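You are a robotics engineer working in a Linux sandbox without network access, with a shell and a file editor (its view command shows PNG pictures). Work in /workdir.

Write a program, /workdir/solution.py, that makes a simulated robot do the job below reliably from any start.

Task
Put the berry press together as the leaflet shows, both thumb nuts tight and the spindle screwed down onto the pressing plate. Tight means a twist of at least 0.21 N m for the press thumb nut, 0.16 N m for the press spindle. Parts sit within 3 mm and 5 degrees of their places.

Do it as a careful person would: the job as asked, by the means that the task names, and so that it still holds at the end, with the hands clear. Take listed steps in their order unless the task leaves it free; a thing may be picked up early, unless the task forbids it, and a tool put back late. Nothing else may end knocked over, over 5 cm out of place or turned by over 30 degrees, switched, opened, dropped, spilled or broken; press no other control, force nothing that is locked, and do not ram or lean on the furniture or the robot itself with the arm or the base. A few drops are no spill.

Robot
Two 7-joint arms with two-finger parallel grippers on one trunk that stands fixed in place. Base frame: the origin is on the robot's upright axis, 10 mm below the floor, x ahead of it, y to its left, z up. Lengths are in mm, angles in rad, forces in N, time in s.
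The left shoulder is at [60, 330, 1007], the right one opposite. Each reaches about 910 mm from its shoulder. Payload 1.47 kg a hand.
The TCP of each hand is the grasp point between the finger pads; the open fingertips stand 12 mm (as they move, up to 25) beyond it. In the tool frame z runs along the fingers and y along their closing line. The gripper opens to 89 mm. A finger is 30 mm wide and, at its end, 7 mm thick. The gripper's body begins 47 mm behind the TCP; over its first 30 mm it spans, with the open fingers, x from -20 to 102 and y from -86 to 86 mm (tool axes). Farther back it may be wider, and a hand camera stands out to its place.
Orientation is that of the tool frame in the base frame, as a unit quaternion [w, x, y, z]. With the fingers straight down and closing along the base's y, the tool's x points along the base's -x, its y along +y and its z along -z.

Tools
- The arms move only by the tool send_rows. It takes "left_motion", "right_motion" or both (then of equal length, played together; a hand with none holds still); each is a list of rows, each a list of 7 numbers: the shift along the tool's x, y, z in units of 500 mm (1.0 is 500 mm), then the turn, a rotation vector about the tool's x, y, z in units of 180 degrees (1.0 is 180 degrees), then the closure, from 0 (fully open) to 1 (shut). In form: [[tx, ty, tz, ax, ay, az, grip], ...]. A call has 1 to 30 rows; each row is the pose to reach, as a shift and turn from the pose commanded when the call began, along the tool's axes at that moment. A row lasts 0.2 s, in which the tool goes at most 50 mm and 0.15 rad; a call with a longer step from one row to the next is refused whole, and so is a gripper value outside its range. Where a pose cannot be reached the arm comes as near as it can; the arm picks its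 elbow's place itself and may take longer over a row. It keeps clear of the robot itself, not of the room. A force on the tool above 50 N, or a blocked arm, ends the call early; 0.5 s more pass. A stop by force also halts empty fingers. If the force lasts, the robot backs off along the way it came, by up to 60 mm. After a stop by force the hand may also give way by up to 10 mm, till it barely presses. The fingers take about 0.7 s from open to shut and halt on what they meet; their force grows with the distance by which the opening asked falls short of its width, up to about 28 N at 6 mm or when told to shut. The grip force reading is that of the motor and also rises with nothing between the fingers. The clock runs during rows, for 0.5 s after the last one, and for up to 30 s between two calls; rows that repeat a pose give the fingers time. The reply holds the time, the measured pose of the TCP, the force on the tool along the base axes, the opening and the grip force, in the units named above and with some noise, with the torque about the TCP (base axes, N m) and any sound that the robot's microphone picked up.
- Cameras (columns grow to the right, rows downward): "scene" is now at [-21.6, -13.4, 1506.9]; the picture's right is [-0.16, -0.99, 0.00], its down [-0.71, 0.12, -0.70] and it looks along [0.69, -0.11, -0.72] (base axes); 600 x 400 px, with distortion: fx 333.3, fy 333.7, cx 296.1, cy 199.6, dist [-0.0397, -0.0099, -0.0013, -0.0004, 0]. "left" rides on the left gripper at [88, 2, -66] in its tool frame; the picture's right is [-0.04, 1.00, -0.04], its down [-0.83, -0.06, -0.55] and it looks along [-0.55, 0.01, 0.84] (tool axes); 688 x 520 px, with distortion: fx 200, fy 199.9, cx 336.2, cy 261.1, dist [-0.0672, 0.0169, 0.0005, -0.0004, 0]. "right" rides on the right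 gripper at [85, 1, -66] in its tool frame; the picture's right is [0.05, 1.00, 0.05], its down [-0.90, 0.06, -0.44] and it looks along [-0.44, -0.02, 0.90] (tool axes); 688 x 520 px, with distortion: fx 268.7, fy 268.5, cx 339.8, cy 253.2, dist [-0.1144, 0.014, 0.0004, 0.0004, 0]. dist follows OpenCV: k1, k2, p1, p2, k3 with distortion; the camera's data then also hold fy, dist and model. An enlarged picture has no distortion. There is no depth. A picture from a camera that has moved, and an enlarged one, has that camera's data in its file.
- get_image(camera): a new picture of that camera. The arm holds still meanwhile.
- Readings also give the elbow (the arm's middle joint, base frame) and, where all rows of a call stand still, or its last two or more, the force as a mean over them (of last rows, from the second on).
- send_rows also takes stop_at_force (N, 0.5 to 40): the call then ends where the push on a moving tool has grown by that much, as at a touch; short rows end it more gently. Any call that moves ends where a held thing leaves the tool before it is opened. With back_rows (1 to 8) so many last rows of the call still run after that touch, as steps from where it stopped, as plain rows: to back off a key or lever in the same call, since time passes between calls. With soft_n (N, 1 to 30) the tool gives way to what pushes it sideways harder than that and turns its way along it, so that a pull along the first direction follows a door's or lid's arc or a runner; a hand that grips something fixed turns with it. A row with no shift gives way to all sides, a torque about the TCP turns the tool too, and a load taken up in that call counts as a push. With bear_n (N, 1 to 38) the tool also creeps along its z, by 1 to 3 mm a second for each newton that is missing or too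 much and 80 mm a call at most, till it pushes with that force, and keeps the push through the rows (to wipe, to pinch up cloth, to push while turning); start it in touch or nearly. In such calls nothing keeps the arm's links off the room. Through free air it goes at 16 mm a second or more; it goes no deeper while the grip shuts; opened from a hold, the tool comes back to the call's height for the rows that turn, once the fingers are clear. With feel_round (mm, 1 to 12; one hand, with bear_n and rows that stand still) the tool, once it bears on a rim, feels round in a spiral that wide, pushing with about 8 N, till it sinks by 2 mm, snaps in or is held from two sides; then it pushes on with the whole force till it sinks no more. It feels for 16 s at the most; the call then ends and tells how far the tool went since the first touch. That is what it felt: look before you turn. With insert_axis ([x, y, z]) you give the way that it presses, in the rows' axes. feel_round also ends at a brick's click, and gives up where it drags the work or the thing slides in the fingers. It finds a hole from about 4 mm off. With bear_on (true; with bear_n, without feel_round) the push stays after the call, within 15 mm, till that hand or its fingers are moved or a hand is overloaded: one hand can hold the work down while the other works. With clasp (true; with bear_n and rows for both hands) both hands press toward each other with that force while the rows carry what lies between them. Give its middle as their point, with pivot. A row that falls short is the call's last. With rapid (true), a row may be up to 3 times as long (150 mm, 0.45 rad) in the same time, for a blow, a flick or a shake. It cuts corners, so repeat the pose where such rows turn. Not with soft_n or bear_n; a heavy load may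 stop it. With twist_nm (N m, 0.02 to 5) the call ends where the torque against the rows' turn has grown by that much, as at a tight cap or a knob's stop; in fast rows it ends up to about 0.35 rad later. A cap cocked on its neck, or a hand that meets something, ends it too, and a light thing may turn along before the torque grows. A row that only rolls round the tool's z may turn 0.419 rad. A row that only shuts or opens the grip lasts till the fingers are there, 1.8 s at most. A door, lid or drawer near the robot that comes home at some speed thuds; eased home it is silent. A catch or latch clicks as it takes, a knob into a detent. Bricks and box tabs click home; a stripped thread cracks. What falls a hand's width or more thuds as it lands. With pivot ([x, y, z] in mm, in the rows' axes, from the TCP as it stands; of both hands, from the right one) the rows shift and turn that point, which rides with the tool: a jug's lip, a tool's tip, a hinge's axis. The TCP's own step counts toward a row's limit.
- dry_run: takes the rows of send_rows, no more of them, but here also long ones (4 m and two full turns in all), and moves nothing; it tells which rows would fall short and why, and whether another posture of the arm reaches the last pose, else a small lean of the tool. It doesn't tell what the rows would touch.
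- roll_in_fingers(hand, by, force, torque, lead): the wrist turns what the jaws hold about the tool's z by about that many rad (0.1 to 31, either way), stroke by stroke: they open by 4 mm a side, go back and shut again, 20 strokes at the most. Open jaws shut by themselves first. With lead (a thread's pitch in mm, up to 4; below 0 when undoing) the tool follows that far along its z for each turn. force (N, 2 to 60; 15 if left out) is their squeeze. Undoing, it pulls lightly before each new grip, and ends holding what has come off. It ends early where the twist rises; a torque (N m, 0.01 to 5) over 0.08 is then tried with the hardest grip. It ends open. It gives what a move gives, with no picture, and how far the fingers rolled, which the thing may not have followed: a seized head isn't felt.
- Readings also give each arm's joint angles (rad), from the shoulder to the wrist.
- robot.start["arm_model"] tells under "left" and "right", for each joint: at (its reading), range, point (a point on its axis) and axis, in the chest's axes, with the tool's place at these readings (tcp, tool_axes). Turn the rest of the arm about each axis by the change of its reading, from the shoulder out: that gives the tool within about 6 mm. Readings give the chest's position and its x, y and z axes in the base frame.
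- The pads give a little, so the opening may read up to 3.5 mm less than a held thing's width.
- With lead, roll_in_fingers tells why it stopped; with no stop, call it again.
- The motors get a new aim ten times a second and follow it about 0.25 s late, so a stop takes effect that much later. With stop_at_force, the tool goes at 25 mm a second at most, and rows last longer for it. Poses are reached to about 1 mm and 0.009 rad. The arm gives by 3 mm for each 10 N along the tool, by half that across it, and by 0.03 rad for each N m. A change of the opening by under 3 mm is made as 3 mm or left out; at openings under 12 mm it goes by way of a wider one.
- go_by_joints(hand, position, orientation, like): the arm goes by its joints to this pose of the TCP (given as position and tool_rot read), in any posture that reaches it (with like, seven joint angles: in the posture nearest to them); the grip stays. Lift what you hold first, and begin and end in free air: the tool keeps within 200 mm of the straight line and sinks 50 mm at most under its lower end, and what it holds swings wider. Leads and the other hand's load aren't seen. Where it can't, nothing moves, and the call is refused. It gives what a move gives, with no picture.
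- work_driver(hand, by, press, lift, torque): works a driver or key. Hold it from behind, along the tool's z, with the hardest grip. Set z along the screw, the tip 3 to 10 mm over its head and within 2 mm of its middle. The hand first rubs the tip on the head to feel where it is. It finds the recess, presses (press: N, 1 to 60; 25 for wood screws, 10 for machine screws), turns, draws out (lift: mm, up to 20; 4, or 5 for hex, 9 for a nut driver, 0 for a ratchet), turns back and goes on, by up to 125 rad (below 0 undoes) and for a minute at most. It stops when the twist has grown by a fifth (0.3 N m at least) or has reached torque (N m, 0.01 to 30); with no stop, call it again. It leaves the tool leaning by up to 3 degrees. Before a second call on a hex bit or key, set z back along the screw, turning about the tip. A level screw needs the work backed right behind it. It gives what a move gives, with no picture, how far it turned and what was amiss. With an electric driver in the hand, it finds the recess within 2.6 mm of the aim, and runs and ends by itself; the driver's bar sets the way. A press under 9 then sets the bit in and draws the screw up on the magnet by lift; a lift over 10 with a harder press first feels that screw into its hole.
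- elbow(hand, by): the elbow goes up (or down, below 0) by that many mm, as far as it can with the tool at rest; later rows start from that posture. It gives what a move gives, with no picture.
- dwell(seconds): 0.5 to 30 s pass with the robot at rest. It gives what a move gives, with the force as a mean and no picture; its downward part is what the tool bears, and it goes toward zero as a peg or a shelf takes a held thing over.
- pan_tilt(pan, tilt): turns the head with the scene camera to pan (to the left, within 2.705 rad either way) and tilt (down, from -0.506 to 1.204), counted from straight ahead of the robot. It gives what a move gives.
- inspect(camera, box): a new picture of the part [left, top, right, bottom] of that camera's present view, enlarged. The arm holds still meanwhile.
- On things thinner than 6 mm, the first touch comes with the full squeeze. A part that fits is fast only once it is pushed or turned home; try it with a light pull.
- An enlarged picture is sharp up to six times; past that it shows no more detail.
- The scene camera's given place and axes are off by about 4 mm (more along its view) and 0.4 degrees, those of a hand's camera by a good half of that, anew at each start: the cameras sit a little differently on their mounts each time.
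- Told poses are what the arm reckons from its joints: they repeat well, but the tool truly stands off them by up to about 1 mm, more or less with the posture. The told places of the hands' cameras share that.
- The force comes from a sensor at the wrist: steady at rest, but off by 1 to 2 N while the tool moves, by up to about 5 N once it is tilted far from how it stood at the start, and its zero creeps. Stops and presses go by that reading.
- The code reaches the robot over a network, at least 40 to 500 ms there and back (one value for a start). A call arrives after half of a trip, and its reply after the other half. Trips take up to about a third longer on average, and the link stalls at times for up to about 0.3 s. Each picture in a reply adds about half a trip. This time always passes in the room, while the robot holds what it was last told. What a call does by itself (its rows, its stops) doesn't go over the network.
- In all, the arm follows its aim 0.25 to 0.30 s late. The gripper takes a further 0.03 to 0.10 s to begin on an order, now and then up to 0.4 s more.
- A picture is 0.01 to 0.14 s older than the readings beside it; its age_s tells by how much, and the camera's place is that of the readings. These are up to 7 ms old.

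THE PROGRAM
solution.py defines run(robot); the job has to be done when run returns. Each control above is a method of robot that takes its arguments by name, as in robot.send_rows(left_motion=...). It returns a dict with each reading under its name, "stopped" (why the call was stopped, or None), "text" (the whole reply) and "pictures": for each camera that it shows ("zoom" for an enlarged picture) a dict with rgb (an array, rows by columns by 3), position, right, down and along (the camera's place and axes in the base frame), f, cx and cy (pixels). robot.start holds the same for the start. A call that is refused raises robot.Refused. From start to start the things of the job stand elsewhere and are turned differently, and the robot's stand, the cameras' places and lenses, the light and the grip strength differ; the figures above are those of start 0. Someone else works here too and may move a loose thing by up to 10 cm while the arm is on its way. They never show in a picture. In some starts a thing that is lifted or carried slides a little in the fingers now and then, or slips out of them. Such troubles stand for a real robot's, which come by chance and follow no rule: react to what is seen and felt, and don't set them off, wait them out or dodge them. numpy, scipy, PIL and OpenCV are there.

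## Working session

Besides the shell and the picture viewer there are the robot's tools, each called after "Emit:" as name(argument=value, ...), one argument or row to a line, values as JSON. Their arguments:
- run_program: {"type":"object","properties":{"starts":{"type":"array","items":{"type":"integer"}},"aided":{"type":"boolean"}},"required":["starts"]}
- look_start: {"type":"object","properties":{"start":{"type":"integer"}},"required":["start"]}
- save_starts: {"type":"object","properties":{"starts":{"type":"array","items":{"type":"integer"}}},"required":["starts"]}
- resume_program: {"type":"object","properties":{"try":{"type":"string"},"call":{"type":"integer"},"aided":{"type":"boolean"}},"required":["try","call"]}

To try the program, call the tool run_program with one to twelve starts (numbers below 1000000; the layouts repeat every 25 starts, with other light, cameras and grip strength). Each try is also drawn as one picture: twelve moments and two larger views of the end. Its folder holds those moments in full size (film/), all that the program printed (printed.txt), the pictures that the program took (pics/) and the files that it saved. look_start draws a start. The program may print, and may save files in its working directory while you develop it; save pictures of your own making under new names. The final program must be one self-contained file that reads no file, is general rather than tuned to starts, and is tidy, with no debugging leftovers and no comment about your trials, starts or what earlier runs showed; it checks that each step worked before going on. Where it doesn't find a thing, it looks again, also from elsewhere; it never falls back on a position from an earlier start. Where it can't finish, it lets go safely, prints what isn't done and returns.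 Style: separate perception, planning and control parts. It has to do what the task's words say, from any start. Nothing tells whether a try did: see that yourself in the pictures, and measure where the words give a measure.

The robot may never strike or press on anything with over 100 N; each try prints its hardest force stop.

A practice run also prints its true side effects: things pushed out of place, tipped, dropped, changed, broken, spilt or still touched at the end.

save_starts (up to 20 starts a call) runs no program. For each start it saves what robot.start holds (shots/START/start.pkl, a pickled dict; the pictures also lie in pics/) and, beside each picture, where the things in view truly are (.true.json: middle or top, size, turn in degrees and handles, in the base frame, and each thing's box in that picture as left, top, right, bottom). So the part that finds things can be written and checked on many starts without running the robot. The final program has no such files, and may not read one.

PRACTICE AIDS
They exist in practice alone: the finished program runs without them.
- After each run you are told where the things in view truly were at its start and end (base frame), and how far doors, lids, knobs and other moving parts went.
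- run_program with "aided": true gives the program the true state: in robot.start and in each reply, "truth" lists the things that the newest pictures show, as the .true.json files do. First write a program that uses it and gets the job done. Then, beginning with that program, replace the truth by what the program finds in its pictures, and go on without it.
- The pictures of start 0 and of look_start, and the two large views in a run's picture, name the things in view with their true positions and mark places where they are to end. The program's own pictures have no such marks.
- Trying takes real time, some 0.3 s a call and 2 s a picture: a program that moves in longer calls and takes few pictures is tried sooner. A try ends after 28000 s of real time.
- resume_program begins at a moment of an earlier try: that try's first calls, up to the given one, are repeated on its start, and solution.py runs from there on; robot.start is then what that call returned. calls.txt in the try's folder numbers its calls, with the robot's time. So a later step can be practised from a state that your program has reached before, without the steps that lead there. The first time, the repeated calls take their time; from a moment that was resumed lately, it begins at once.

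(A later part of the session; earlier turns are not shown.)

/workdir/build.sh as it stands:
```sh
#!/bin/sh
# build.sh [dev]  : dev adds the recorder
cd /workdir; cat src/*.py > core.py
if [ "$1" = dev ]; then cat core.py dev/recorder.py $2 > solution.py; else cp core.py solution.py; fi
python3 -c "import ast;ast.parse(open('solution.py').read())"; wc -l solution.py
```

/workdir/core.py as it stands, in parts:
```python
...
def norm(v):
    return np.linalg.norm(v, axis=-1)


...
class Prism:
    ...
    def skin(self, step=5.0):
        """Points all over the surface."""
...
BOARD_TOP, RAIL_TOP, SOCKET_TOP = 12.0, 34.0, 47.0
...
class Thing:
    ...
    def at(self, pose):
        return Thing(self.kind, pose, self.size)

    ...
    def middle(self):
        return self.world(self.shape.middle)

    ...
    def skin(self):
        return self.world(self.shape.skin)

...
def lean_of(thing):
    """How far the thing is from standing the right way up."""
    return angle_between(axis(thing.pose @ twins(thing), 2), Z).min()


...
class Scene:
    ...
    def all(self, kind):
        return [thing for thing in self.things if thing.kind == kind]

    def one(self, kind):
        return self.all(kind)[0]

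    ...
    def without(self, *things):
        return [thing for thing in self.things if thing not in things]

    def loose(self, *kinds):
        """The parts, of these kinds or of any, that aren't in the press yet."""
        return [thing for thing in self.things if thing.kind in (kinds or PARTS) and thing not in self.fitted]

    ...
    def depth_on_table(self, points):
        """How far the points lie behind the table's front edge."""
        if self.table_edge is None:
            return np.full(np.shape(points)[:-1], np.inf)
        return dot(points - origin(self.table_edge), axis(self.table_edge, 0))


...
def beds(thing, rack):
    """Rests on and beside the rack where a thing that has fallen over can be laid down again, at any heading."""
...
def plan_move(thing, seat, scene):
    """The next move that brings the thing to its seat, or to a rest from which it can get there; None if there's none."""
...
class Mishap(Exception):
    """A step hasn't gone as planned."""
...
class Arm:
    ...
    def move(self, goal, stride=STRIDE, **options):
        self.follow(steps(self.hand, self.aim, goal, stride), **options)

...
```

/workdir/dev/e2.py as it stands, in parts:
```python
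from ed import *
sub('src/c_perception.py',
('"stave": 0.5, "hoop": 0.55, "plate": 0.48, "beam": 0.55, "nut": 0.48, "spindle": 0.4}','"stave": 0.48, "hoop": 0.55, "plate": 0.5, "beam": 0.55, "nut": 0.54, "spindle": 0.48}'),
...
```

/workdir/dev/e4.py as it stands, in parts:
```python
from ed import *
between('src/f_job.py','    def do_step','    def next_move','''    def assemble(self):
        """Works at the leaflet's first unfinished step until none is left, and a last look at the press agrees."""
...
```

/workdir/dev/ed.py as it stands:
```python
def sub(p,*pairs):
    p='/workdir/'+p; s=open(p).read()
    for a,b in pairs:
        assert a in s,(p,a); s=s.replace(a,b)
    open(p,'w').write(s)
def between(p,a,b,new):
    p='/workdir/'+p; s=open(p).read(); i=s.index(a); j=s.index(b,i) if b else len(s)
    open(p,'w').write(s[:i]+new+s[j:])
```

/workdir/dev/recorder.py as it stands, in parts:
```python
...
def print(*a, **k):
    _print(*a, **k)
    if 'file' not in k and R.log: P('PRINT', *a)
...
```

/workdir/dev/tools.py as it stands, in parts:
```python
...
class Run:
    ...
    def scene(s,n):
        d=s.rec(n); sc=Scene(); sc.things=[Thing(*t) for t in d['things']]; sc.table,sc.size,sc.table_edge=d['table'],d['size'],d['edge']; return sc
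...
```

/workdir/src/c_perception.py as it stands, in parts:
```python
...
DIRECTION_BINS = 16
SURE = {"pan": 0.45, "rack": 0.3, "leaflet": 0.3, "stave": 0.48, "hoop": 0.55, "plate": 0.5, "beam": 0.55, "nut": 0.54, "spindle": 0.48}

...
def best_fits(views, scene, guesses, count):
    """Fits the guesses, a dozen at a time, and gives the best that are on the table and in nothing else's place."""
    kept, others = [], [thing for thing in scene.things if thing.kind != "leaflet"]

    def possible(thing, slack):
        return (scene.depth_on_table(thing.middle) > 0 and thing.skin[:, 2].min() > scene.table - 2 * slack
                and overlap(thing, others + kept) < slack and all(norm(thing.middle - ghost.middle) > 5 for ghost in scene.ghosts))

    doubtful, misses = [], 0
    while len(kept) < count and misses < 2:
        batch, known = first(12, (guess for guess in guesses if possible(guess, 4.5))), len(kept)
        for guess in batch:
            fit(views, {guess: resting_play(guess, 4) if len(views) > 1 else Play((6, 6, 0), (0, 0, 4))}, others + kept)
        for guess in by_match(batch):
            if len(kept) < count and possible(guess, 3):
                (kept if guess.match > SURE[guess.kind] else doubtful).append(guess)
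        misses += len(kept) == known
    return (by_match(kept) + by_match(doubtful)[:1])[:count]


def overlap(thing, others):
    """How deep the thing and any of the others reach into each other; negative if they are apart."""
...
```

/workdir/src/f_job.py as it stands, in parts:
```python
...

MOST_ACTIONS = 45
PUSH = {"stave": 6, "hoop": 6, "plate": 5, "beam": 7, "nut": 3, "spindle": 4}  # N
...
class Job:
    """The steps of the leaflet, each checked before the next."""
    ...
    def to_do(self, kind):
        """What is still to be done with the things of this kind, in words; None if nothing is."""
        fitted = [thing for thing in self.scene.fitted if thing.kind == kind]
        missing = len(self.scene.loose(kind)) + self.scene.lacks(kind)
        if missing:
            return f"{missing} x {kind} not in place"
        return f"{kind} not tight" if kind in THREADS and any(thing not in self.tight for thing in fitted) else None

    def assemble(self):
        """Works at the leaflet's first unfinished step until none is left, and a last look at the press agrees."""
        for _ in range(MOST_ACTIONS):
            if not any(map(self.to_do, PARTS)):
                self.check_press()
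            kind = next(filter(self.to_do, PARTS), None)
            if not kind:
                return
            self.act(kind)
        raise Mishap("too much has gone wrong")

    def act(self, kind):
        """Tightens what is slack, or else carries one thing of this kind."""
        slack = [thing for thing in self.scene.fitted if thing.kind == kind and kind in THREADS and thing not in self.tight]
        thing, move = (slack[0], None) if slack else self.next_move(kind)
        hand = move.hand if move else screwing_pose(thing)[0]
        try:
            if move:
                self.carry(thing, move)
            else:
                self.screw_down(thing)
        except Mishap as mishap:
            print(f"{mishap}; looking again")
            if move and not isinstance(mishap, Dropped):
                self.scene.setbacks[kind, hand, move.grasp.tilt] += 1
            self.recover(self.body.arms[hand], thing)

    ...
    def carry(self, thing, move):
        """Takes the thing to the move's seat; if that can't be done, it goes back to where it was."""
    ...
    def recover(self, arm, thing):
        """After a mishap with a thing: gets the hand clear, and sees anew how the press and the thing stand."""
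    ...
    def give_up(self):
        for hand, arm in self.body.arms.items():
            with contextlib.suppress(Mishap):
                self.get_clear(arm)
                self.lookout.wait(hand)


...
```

```bash
cd /workdir/dev; grep -h -A1 "refit" ../runs/025_start{55,32,51,34,27}/log.txt | grep -A1 "refit [0-9.]*s \[[0-9]*, [0-9]*, [0-9]*, [0-9]*\]" | grep -o "^ *[a-z]* \|m 0\.[0-9]*/[0-9]*" | paste - - | awk '{split($3,a,"/"); if (a[2]>100) print a[1],$1,a[2]}' | sort -r | head -4
cat > e1.py <<'E'
from ed import *
sub('src/c_perception.py',('"stave": 0.48','"stave": 0.52'),
('''        return (scene.depth_on_table(thing.middle) > 0 and thing.skin[:, 2].min() > scene.table - 2 * slack
                and overlap(thing, others + kept) < slack and all(norm(thing.middle - ghost.middle) > 5 for ghost in scene.ghosts))
''','''        height, depth = thing.skin[:, 2].min() - scene.table, overlap(thing, others + kept)
        afloat = height > (24 if thing.kind == "beam" else BOARD_TOP) + slack and depth < -2 * slack
        return (scene.depth_on_table(thing.middle) > 0 and height > -2 * slack and depth < slack and not afloat
                and all(norm(thing.middle - ghost.middle) > 5 for ghost in scene.ghosts))
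'''),('gives the best that are on the table and in nothing else\'s place.','gives the best that rest on something and are in nothing else\'s place.'))
sub('src/f_job.py',('MOST_ACTIONS = 45','MOST_ACTIONS, MOST_SETBACKS = 45, 10'),
('''            self.act(kind)
        raise Mishap("too much''','''            if sum(self.scene.setbacks.values()) > MOST_SETBACKS:
                break
            self.act(kind)
        raise Mishap("too much'''),
('''            if move and not isinstance(mishap, Dropped):
                self.scene.setbacks[kind, hand, move.grasp.tilt] += 1''','''            if not isinstance(mishap, Dropped):
                self.scene.setbacks[kind, hand, move and move.grasp.tilt] += 1'''))
E
python3 e1.py
cat > x_flip.py <<'E'
import random
class D: failed = set()
_todo0 = Job.to_do
Job.to_do = lambda self, kind: None if kind in D.failed else _todo0(self, kind)
Job.screw_down = lambda self, thing: self.tight.append(thing)
def _bring(self, thing, seat):
    for _ in range(4):
        m = plan_move(thing, seat, self.scene)
        if not m: return False
        self.carry(thing, m)
        if m.seat is seat: return True
def _lay(self, thing, g, lo, hi):
    sc = self.scene; rack = sc.one('rack')
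    bs = [b for b in beds(thing, rack) if lo < np.degrees(lean_of(thing.at(b.pose))) < hi and overlap(thing.at(b.pose), sc.without(thing, rack)) < -4]; g.shuffle(bs)
    for b in bs[:6]:
        try:
            if _bring(self, thing, b): print('laid', thing.kind, lo); return
        except Mishap as m:
            print('lay mishap', m); self.give_up(); self.recover(self.body.arms['left'], thing); return
    print('not laid', thing.kind, lo)
_asm0 = Job.assemble
def _asm(self):
    g = random.Random(int(abs(self.body.robot.start['right_position'][0] * 10))); sc = self.scene
    for _ in range(g.randint(1, 6)): self.act('stave')
    _lay(self, min(sc.loose('stave'), key=lambda t: t.middle[0] - t.middle[1]), g, 80, 100)
    try:
        for _ in range(14):
            if self.to_do('stave'): self.act('stave')
    except Mishap as m: print('SKIP', m); self.give_up()
    D.failed = {'stave', 'hoop', 'plate', 'spindle'}; self.act('beam')
    _lay(self, sc.loose('nut')[0], g, 170, 190)
    _lay(self, min(sc.loose('nut'), key=lean_of), g, 80, 100)
    _asm0(self)
Job.assemble = _asm
E
cd ..; ./build.sh dev
```

```text
0.36 stave 207
0.33 stave 226
0.32 plate 314
0.32 plate 136
1959 solution.py
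```

Emit:
run_program(
  starts=[50,76,52,53,80,60,61,62],
  aided=true,
)

```text
start 50: the program ran to its end; ended at 1260 s after 492 calls; force stops 0; side effects: none; picture: runs/026_start50/film.png
truly, at the start (base frame, mm): press pan middle [842.0, -128.0, 850.0], turned -103.0 degrees; basket stave middle [590.0, 188.0, 811.0], turned 89.0 degrees; basket stave middle [588.0, 104.0, 811.0], turned 89.0 degrees; basket stave middle [634.0, 187.0, 811.0], turned 89.0 degrees; basket stave middle [632.0, 103.0, 811.0], turned 89.0 degrees; basket stave middle [679.0, 186.0, 811.0], turned -91.0 degrees; basket stave middle [677.0, 102.0, 811.0], turned -91.0 degrees; basket stave middle [724.0, 185.0, 811.0], turned -91.0 degrees; basket stave middle [722.0, 101.0, 811.0], turned -91.0 degrees; basket hoop middle [715.0, -503.0, 772.0], turned -91.0 degrees; pressing plate middle [759.0, -320.0, 813.0], turned 143.0 degrees; press beam middle [599.0, -409.0, 785.0], turned -109.0 degrees; press thumb nut middle [591.0, 275.0, 770.0], turned -139.0 degrees; press thumb nut middle [597.0, 335.0, 758.0], turned -88.0 degrees; press spindle middle [656.0, 309.0, 772.0], turned 106.0 degrees
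truly, at the end (base frame, mm): press pan middle [603.0, -99.0, 850.0], turned -99.0 degrees; basket stave middle [603.0, -44.0, 842.0], turned -167.0 degrees; basket stave middle [630.0, -160.0, 842.0], turned 13.0 degrees; basket stave middle [566.0, -71.0, 842.0], turned 58.0 degrees; basket stave middle [668.0, -133.0, 842.0], turned 58.0 degrees; basket stave middle [559.0, -115.0, 842.0], turned -77.0 degrees; basket stave middle [586.0, -152.0, 842.0], turned -32.0 degrees; basket stave middle [648.0, -52.0, 842.0], turned -32.0 degrees; basket stave middle [675.0, -88.0, 842.0], turned -77.0 degrees; basket hoop middle [617.0, -101.0, 885.0], turned -9.0 degrees; pressing plate middle [618.0, -100.0, 860.0], turned 168.0 degrees; press beam middle [618.0, -101.0, 930.0], turned -99.0 degrees; press thumb nut middle [634.0, 1.0, 944.0], turned -153.0 degrees; press thumb nut middle [600.0, -204.0, 944.0], turned 146.0 degrees; press spindle middle [618.0, -101.0, 958.0], turned 100.0 degrees; hoop board middle [675.0, -434.0, 762.0], turned -91.0 degrees
the nut isn't where it should be; looking again
The press is together, with the nuts and the spindle tight.
real 1982s cpu 75s

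start 76: the program ran to its end; ended at 1475 s after 536 calls; force stops 0; side effects: none; picture: runs/026_start76/film.png
truly, at the start (base frame, mm): press pan middle [880.0, -122.0, 828.0], turned -89.0 degrees; basket stave middle [567.0, 205.0, 791.0], turned 92.0 degrees; basket stave middle [572.0, 126.0, 791.0], turned -85.0 degrees; basket stave middle [592.0, 221.0, 791.0], turned 93.0 degrees; basket stave middle [613.0, 128.0, 791.0], turned 93.0 degrees; basket stave middle [650.0, 209.0, 791.0], turned -87.0 degrees; basket stave middle [655.0, 131.0, 791.0], turned -87.0 degrees; basket stave middle [692.0, 212.0, 791.0], turned -87.0 degrees; basket stave middle [696.0, 133.0, 791.0], turned -87.0 degrees; basket hoop middle [756.0, -478.0, 754.0], turned -89.0 degrees; pressing plate middle [755.0, -323.0, 792.0], turned -89.0 degrees; press beam middle [638.0, -434.0, 766.0], turned -78.0 degrees; press thumb nut middle [632.0, 365.0, 741.0], turned -107.0 degrees; press thumb nut middle [626.0, 265.0, 752.0], turned -170.0 degrees; press spindle middle [766.0, 300.0, 754.0], turned 168.0 degrees
truly, at the end (base frame, mm): press pan middle [584.0, -68.0, 828.0], turned -101.0 degrees; basket stave middle [643.0, -102.0, 820.0], turned 56.0 degrees; basket stave middle [608.0, -125.0, 820.0], turned -169.0 degrees; basket stave middle [651.0, -59.0, 820.0], turned 101.0 degrees; basket stave middle [586.0, -17.0, 820.0], turned 11.0 degrees; basket stave middle [542.0, -82.0, 820.0], turned -79.0 degrees; basket stave middle [566.0, -117.0, 820.0], turned -34.0 degrees; basket stave middle [628.0, -25.0, 820.0], turned -34.0 degrees; basket stave middle [550.0, -40.0, 820.0], turned -124.0 degrees; basket hoop middle [597.0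, -70.0, 860.0], turned 137.0 degrees; pressing plate middle [597.0, -70.0, 837.0], turned -66.0 degrees; press beam middle [597.0, -70.0, 902.0], turned 79.0 degrees; press thumb nut middle [615.0, 25.0, 915.0], turned 154.0 degrees; press thumb nut middle [578.0, -166.0, 915.0], turned 5.0 degrees; press spindle middle [597.0, -70.0, 928.0], turned 36.0 degrees
the spindle isn't where it should be; looking again
The press is together, with the nuts and the spindle tight.
real 2299s cpu 76s

start 52: the program ran to its end; ended at 1364 s after 507 calls; force stops 0; side effects: none; picture: runs/026_start52/film.png
truly, at the start (base frame, mm): press pan middle [776.0, -61.0, 843.0], turned -78.0 degrees; basket stave middle [560.0, 237.0, 805.0], turned 94.0 degrees; basket stave middle [548.0, 141.0, 805.0], turned 91.0 degrees; basket stave middle [603.0, 240.0, 805.0], turned 94.0 degrees; basket stave middle [609.0, 158.0, 805.0], turned 94.0 degrees; basket stave middle [646.0, 243.0, 805.0], turned -86.0 degrees; basket stave middle [652.0, 161.0, 805.0], turned -86.0 degrees; basket stave middle [690.0, 246.0, 805.0], turned -86.0 degrees; basket stave middle [695.0, 164.0, 805.0], turned -86.0 degrees; basket hoop middle [744.0, -444.0, 767.0], turned -86.0 degrees; pressing plate middle [736.0, -278.0, 807.0], turned -86.0 degrees; press beam middle [612.0, -357.0, 780.0], turned 94.0 degrees; press thumb nut middle [730.0, 348.0, 764.0], turned -8.0 degrees; press thumb nut middle [562.0, 368.0, 753.0], turned -73.0 degrees; press spindle middle [668.0, 395.0, 761.0], turned -62.0 degrees
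truly, at the end (base frame, mm): press pan middle [589.0, -71.0, 843.0], turned -85.0 degrees; basket stave middle [620.0, -15.0, 835.0], turned 162.0 degrees; basket stave middle [630.0, -120.0, 835.0], turned 27.0 degrees; basket stave middle [552.0, -96.0, 835.0], turned 117.0 degrees; basket stave middle [658.0, -87.0, 835.0], turned 72.0 degrees; basket stave middle [548.0, -52.0, 835.0], turned -108.0 degrees; basket stave middle [576.0, -18.0, 835.0], turned -153.0 degrees; basket stave middle [654.0, -43.0, 835.0], turned -63.0 degrees; basket stave middle [585.0, -124.0, 835.0], turned -18.0 degrees; basket hoop middle [603.0, -70.0, 877.0], turned 67.0 degrees; pressing plate middle [603.0, -70.0, 853.0], turned -54.0 degrees; press beam middle [603.0, -68.0, 921.0], turned -85.0 degrees; press thumb nut middle [594.0, 32.0, 934.0], turned -7.0 degrees; press thumb nut middle [611.0, -170.0, 934.0], turned -64.0 degrees; press spindle middle [603.0, -68.0, 947.0], turned 42.0 degrees
the spindle isn't where it should be; looking again
The press is together, with the nuts and the spindle tight.
real 2233s cpu 67s

start 53: the program ran to its end; ended at 1184 s after 471 calls; force stops 0; side effects: none; picture: runs/026_start53/film.png
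truly, at the start (base frame, mm): press pan middle [738.0, -233.0, 831.0], turned -87.0 degrees; basket stave middle [550.0, 76.0, 792.0], turned 89.0 degrees; basket stave middle [548.0, -8.0, 792.0], turned 89.0 degrees; basket stave middle [595.0, 75.0, 792.0], turned -90.0 degrees; basket stave middle [593.0, -9.0, 792.0], turned 89.0 degrees; basket stave middle [639.0, 74.0, 792.0], turned -91.0 degrees; basket stave middle [637.0, -10.0, 792.0], turned -91.0 degrees; basket stave middle [683.0, 73.0, 792.0], turned -91.0 degrees; basket stave middle [682.0, -11.0, 792.0], turned -91.0 degrees; basket hoop middle [652.0, -586.0, 753.0], turned -94.0 degrees; pressing plate middle [666.0, -435.0, 793.0], turned -94.0 degrees; press beam middle [523.0, -499.0, 766.0], turned 88.0 degrees; press thumb nut middle [577.0, 251.0, 739.0], turned 173.0 degrees; press thumb nut middle [642.0, 243.0, 739.0], turned 105.0 degrees; press spindle middle [535.0, 163.0, 754.0], turned 149.0 degrees; hoop board middle [615.0, -517.0, 742.0], turned -94.0 degrees
truly, at the end (base frame, mm): press pan middle [572.0, -212.0, 831.0], turned -98.0 degrees; basket stave middle [642.0, -200.0, 823.0], turned -76.0 degrees; basket stave middle [556.0, -265.0, 823.0], turned -31.0 degrees; basket stave middle [601.0, -272.0, 823.0], turned -166.0 degrees; basket stave middle [615.0, -163.0, 823.0], turned -31.0 degrees; basket stave middle [571.0, -157.0, 823.0], turned -166.0 degrees; basket stave middle [636.0, -244.0, 823.0], turned -121.0 degrees; basket stave middle [528.0, -229.0, 823.0], turned -76.0 degrees; basket stave middle [535.0, -184.0, 823.0], turned -121.0 degrees; basket hoop middle [586.0, -214.0, 865.0], turned -57.0 degrees; pressing plate middle [586.0, -214.0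, 841.0], turned -68.0 degrees; press beam middle [585.0, -215.0, 910.0], turned -98.0 degrees; press thumb nut middle [571.0, -317.0, 924.0], turned 131.0 degrees; press thumb nut middle [600.0, -112.0, 924.0], turned 76.0 degrees; press spindle middle [585.0, -215.0, 938.0], turned -171.0 degrees; hoop board middle [615.0, -517.0, 742.0], turned -94.0 degrees
The press is together, with the nuts and the spindle tight.
real 1948s cpu 59s

start 80: the program ran to its end; ended at 1296 s after 515 calls; force stops 0; side effects: none; picture: runs/026_start80/film.png
truly, at the start (base frame, mm): press pan middle [756.0, -295.0, 836.0], turned -101.0 degrees; basket stave middle [603.0, 76.0, 799.0], turned 76.0 degrees; basket stave middle [584.0, -2.0, 799.0], turned 76.0 degrees; basket stave middle [645.0, 66.0, 799.0], turned 76.0 degrees; basket stave middle [625.0, -12.0, 799.0], turned -105.0 degrees; basket stave middle [686.0, 55.0, 799.0], turned -104.0 degrees; basket stave middle [667.0, -23.0, 799.0], turned -104.0 degrees; basket stave middle [727.0, 45.0, 799.0], turned -104.0 degrees; basket stave middle [708.0, -33.0, 799.0], turned -104.0 degrees; basket hoop middle [551.0, -628.0, 762.0], turned -108.0 degrees; pressing plate middle [630.0, -510.0, 801.0], turned -124.0 degrees; press beam middle [447.0, -528.0, 775.0], turned -125.0 degrees; press thumb nut middle [704.0, 207.0, 748.0], turned 149.0 degrees; press thumb nut middle [619.0, 232.0, 748.0], turned -48.0 degrees; press spindle middle [829.0, 182.0, 756.0], turned 15.0 degrees; stave board middle [692.0, 39.0, 763.0], turned -104.0 degrees
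truly, at the end (base frame, mm): press pan middle [570.0, -190.0, 836.0], turned -122.0 degrees; basket stave middle [627.0, -163.0, 828.0], turned -54.0 degrees; basket stave middle [572.0, -253.0, 828.0], turned -9.0 degrees; basket stave middle [548.0, -151.0, 828.0], turned 36.0 degrees; basket stave middle [590.0, -141.0, 828.0], turned 171.0 degrees; basket stave middle [525.0, -187.0, 828.0], turned -99.0 degrees; basket stave middle [614.0, -242.0, 828.0], turned -144.0 degrees; basket stave middle [637.0, -206.0, 828.0], turned 81.0 degrees; basket stave middle [535.0, -230.0, 828.0], turned 126.0 degrees; basket hoop middle [581.0, -196.0, 870.0], turned -150.0 degrees; pressing plate middle [582.0, -196.0, 846.0], turned -89.0 degrees; press beam middle [582.0, -196.0, 913.0], turned -122.0 degrees; press thumb nut middle [529.0, -281.0, 926.0], turned 5.0 degrees; press thumb nut middle [633.0, -112.0, 926.0], turned 147.0 degrees; press spindle middle [582.0, -196.0, 939.0], turned -92.0 degrees; hoop board middle [533.0, -547.0, 752.0], turned -108.0 degrees
The press is together, with the nuts and the spindle tight.
real 2118s cpu 62s

start 60: the program ran to its end; ended at 1414 s after 490 calls; force stops 0; side effects: none; picture: runs/026_start60/film.png
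truly, at the start (base frame, mm): press pan middle [781.0, -39.0, 834.0], turned -72.0 degrees; basket stave middle [548.0, 250.0, 798.0], turned -94.0 degrees; basket stave middle [542.0, 166.0, 798.0], turned 86.0 degrees; basket stave middle [590.0, 247.0, 798.0], turned -94.0 degrees; basket stave middle [584.0, 169.0, 798.0], turned -92.0 degrees; basket stave middle [631.0, 244.0, 798.0], turned -94.0 degrees; basket stave middle [625.0, 166.0, 798.0], turned -94.0 degrees; basket stave middle [673.0, 241.0, 798.0], turned -94.0 degrees; basket stave middle [667.0, 162.0, 798.0], turned -94.0 degrees; basket hoop middle [736.0, -407.0, 761.0], turned -84.0 degrees; pressing plate middle [708.0, -268.0, 798.0], turned 106.0 degrees; press beam middle [589.0, -349.0, 770.0], turned 81.0 degrees; press thumb nut middle [537.0, 384.0, 748.0], turned -77.0 degrees; press thumb nut middle [520.0, 305.0, 750.0], turned -80.0 degrees; press spindle middle [689.0, 427.0, 756.0], turned -90.0 degrees; hoop board middle [690.0, -345.0, 751.0], turned -84.0 degrees
truly, at the end (base frame, mm): press pan middle [582.0, -61.0, 834.0], turned -82.0 degrees; basket stave middle [547.0, -88.0, 827.0], turned -59.0 degrees; basket stave middle [623.0, -107.0, 827.0], turned 31.0 degrees; basket stave middle [541.0, -46.0, 827.0], turned -104.0 degrees; basket stave middle [648.0, -73.0, 827.0], turned -104.0 degrees; basket stave middle [642.0, -31.0, 827.0], turned -59.0 degrees; basket stave middle [566.0, -12.0, 827.0], turned -149.0 degrees; basket stave middle [608.0, -6.0, 827.0], turned -14.0 degrees; basket stave middle [581.0, -114.0, 827.0], turned -14.0 degrees; basket hoop middle [595.0, -59.0, 867.0], turned 14.0 degrees; pressing plate middle [596.0, -60.0,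 843.0], turned 126.0 degrees; press beam middle [595.0, -60.0, 909.0], turned 99.0 degrees; press thumb nut middle [580.0, 36.0, 922.0], turned 83.0 degrees; press thumb nut middle [609.0, -155.0, 922.0], turned -67.0 degrees; press spindle middle [595.0, -60.0, 934.0], turned 3.0 degrees
The press is together, with the nuts and the spindle tight.
real 2250s cpu 61s

start 61: the program ran to its end; ended at 1439 s after 530 calls; force stops 0; side effects: none; picture: runs/026_start61/film.png
truly, at the start (base frame, mm): press pan middle [809.0, -279.0, 837.0], turned -93.0 degrees; basket stave middle [575.0, 47.0, 799.0], turned 84.0 degrees; basket stave middle [566.0, -34.0, 799.0], turned 84.0 degrees; basket stave middle [618.0, 42.0, 799.0], turned 84.0 degrees; basket stave middle [609.0, -38.0, 799.0], turned 84.0 degrees; basket stave middle [660.0, 37.0, 799.0], turned -96.0 degrees; basket stave middle [651.0, -43.0, 799.0], turned -96.0 degrees; basket stave middle [703.0, 32.0, 799.0], turned -96.0 degrees; basket stave middle [694.0, -48.0, 799.0], turned -96.0 degrees; basket hoop middle [634.0, -641.0, 761.0], turned -96.0 degrees; pressing plate middle [656.0, -471.0, 800.0], turned -96.0 degrees; press beam middle [493.0, -557.0, 770.0], turned -122.0 degrees; press thumb nut middle [658.0, 88.0, 759.0], turned -177.0 degrees; press thumb nut middle [571.0, 179.0, 748.0], turned -149.0 degrees; press spindle middle [642.0, 230.0, 756.0], turned -83.0 degrees
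truly, at the end (base frame, mm): press pan middle [573.0, -217.0, 837.0], turned -105.0 degrees; basket stave middle [620.0, -175.0, 829.0], turned -37.0 degrees; basket stave middle [631.0, -255.0, 829.0], turned 53.0 degrees; basket stave middle [551.0, -266.0, 829.0], turned -36.0 degrees; basket stave middle [642.0, -212.0, 829.0], turned -82.0 degrees; basket stave middle [541.0, -186.0, 829.0], turned -127.0 degrees; basket stave middle [593.0, -276.0, 829.0], turned -172.0 degrees; basket stave middle [530.0, -228.0, 829.0], turned -82.0 degrees; basket stave middle [578.0, -164.0, 829.0], turned -172.0 degrees; basket hoop middle [586.0, -220.0, 870.0], turned -99.0 degrees; pressing plate middle [586.0, -220.0, 846.0], turned -75.0 degrees; press beam middle [587.0, -220.0, 913.0], turned 75.0 degrees; press thumb nut middle [611.0, -124.0, 927.0], turned 31.0 degrees; press thumb nut middle [561.0, -317.0, 927.0], turned 47.0 degrees; press spindle middle [587.0, -220.0, 940.0], turned 159.0 degrees; hoop board middle [598.0, -562.0, 751.0], turned -96.0 degrees
the stave slipped out of the right hand; looking again
The press is together, with the nuts and the spindle tight.
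real 2362s cpu 70s

start 62: the program ran to its end; ended at 1235 s after 489 calls; force stops 0; side effects: none; picture: runs/026_start62/film.png
truly, at the start (base frame, mm): press pan middle [773.0, -272.0, 832.0], turned -95.0 degrees; basket stave middle [588.0, 69.0, 795.0], turned 82.0 degrees; basket stave middle [578.0, -24.0, 795.0], turned 84.0 degrees; basket stave middle [629.0, 64.0, 795.0], turned 84.0 degrees; basket stave middle [621.0, -14.0, 795.0], turned 84.0 degrees; basket stave middle [671.0, 60.0, 795.0], turned -96.0 degrees; basket stave middle [663.0, -19.0, 795.0], turned -96.0 degrees; basket stave middle [713.0, 56.0, 795.0], turned -96.0 degrees; basket stave middle [705.0, -23.0, 795.0], turned -96.0 degrees; basket hoop middle [653.0, -633.0, 759.0], turned -96.0 degrees; pressing plate middle [675.0, -467.0, 797.0], turned -128.0 degrees; press beam middle [519.0, -557.0, 771.0], turned 73.0 degrees; press thumb nut middle [686.0, 145.0, 756.0], turned -99.0 degrees; press thumb nut middle [748.0, 175.0, 745.0], turned 111.0 degrees; press spindle middle [650.0, 216.0, 753.0], turned 146.0 degrees
truly, at the end (base frame, mm): press pan middle [587.0, -198.0, 832.0], turned -114.0 degrees; basket stave middle [638.0, -244.0, 824.0], turned 44.0 degrees; basket stave middle [640.0, -164.0, 824.0], turned -46.0 degrees; basket stave middle [559.0, -242.0, 824.0], turned -46.0 degrees; basket stave middle [598.0, -259.0, 824.0], turned -1.0 degrees; basket stave middle [544.0, -202.0, 824.0], turned -91.0 degrees; basket stave middle [655.0, -205.0, 824.0], turned 89.0 degrees; basket stave middle [601.0, -148.0, 824.0], turned -1.0 degrees; basket stave middle [561.0, -163.0, 824.0], turned -136.0 degrees; basket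 hoop middle [599.0, -203.0, 865.0], turned 25.0 degrees; pressing plate middle [600.0, -203.0, 841.0], turned -118.0 degrees; press beam middle [600.0, -203.0, 907.0], turned -114.0 degrees; press thumb nut middle [560.0, -293.0, 920.0], turned 15.0 degrees; press thumb nut middle [639.0, -114.0, 920.0], turned 176.0 degrees; press spindle middle [600.0, -203.0, 933.0], turned 79.0 degrees; hoop board middle [619.0, -553.0, 749.0], turned -96.0 degrees
The press is together, with the nuts and the spindle tight.
real 1994s cpu 60s
```

```bash
cd /workdir && cat build.sh && wc -l src/*.py && cat dev/x_flip.py && ls runs | tail -12
```

```text
#!/bin/sh
# build.sh [dev]  : dev adds the recorder
cd /workdir; cat src/*.py > core.py
if [ "$1" = dev ]; then cat core.py dev/recorder.py $2 > solution.py; else cp core.py solution.py; fi
python3 -c "import ast;ast.parse(open('solution.py').read())"; wc -l solution.py
  152 src/a_geometry.py
  304 src/b_shapes.py
  467 src/c_perception.py
  347 src/d_planning.py
  185 src/e_control.py
  426 src/f_job.py
 1881 total
import random
class D: failed = set()
_todo0 = Job.to_do
Job.to_do = lambda self, kind: None if kind in D.failed else _todo0(self, kind)
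Job.screw_down = lambda self, thing: self.tight.append(thing)
def _bring(self, thing, seat):
    for _ in range(4):
        m = plan_move(thing, seat, self.scene)
        if not m: return False
        self.carry(thing, m)
        if m.seat is seat: return True
def _lay(self, thing, g, lo, hi):
    sc = self.scene; rack = sc.one('rack')
    bs = [b for b in beds(thing, rack) if lo < np.degrees(lean_of(thing.at(b.pose))) < hi and overlap(thing.at(b.pose), sc.without(thing, rack)) < -4]; g.shuffle(bs)
    for b in bs[:6]:
        try:
            if _bring(self, thing, b): print('laid', thing.kind, lo); return
        except Mishap as m:
            print('lay mishap', m); self.give_up(); self.recover(self.body.arms['left'], thing); return
    print('not laid', thing.kind, lo)
_asm0 = Job.assemble
def _asm(self):
    g = random.Random(int(abs(self.body.robot.start['right_position'][0] * 10))); sc = self.scene
    for _ in range(g.randint(1, 6)): self.act('stave')
    _lay(self, min(sc.loose('stave'), key=lambda t: t.middle[0] - t.middle[1]), g, 80, 100)
    try:
        for _ in range(14):
            if self.to_do('stave'): self.act('stave')
    except Mishap as m: print('SKIP', m); self.give_up()
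    D.failed = {'stave', 'hoop', 'plate', 'spindle'}; self.act('beam')
    _lay(self, sc.loose('nut')[0], g, 170, 190)
    _lay(self, min(sc.loose('nut'), key=lean_of), g, 80, 100)
    _asm0(self)
Job.assemble = _asm
025_start34
025_start37
025_start51
025_start55
026_start50
026_start52
026_start53
026_start60
026_start61
026_start62
026_start76
026_start80
```

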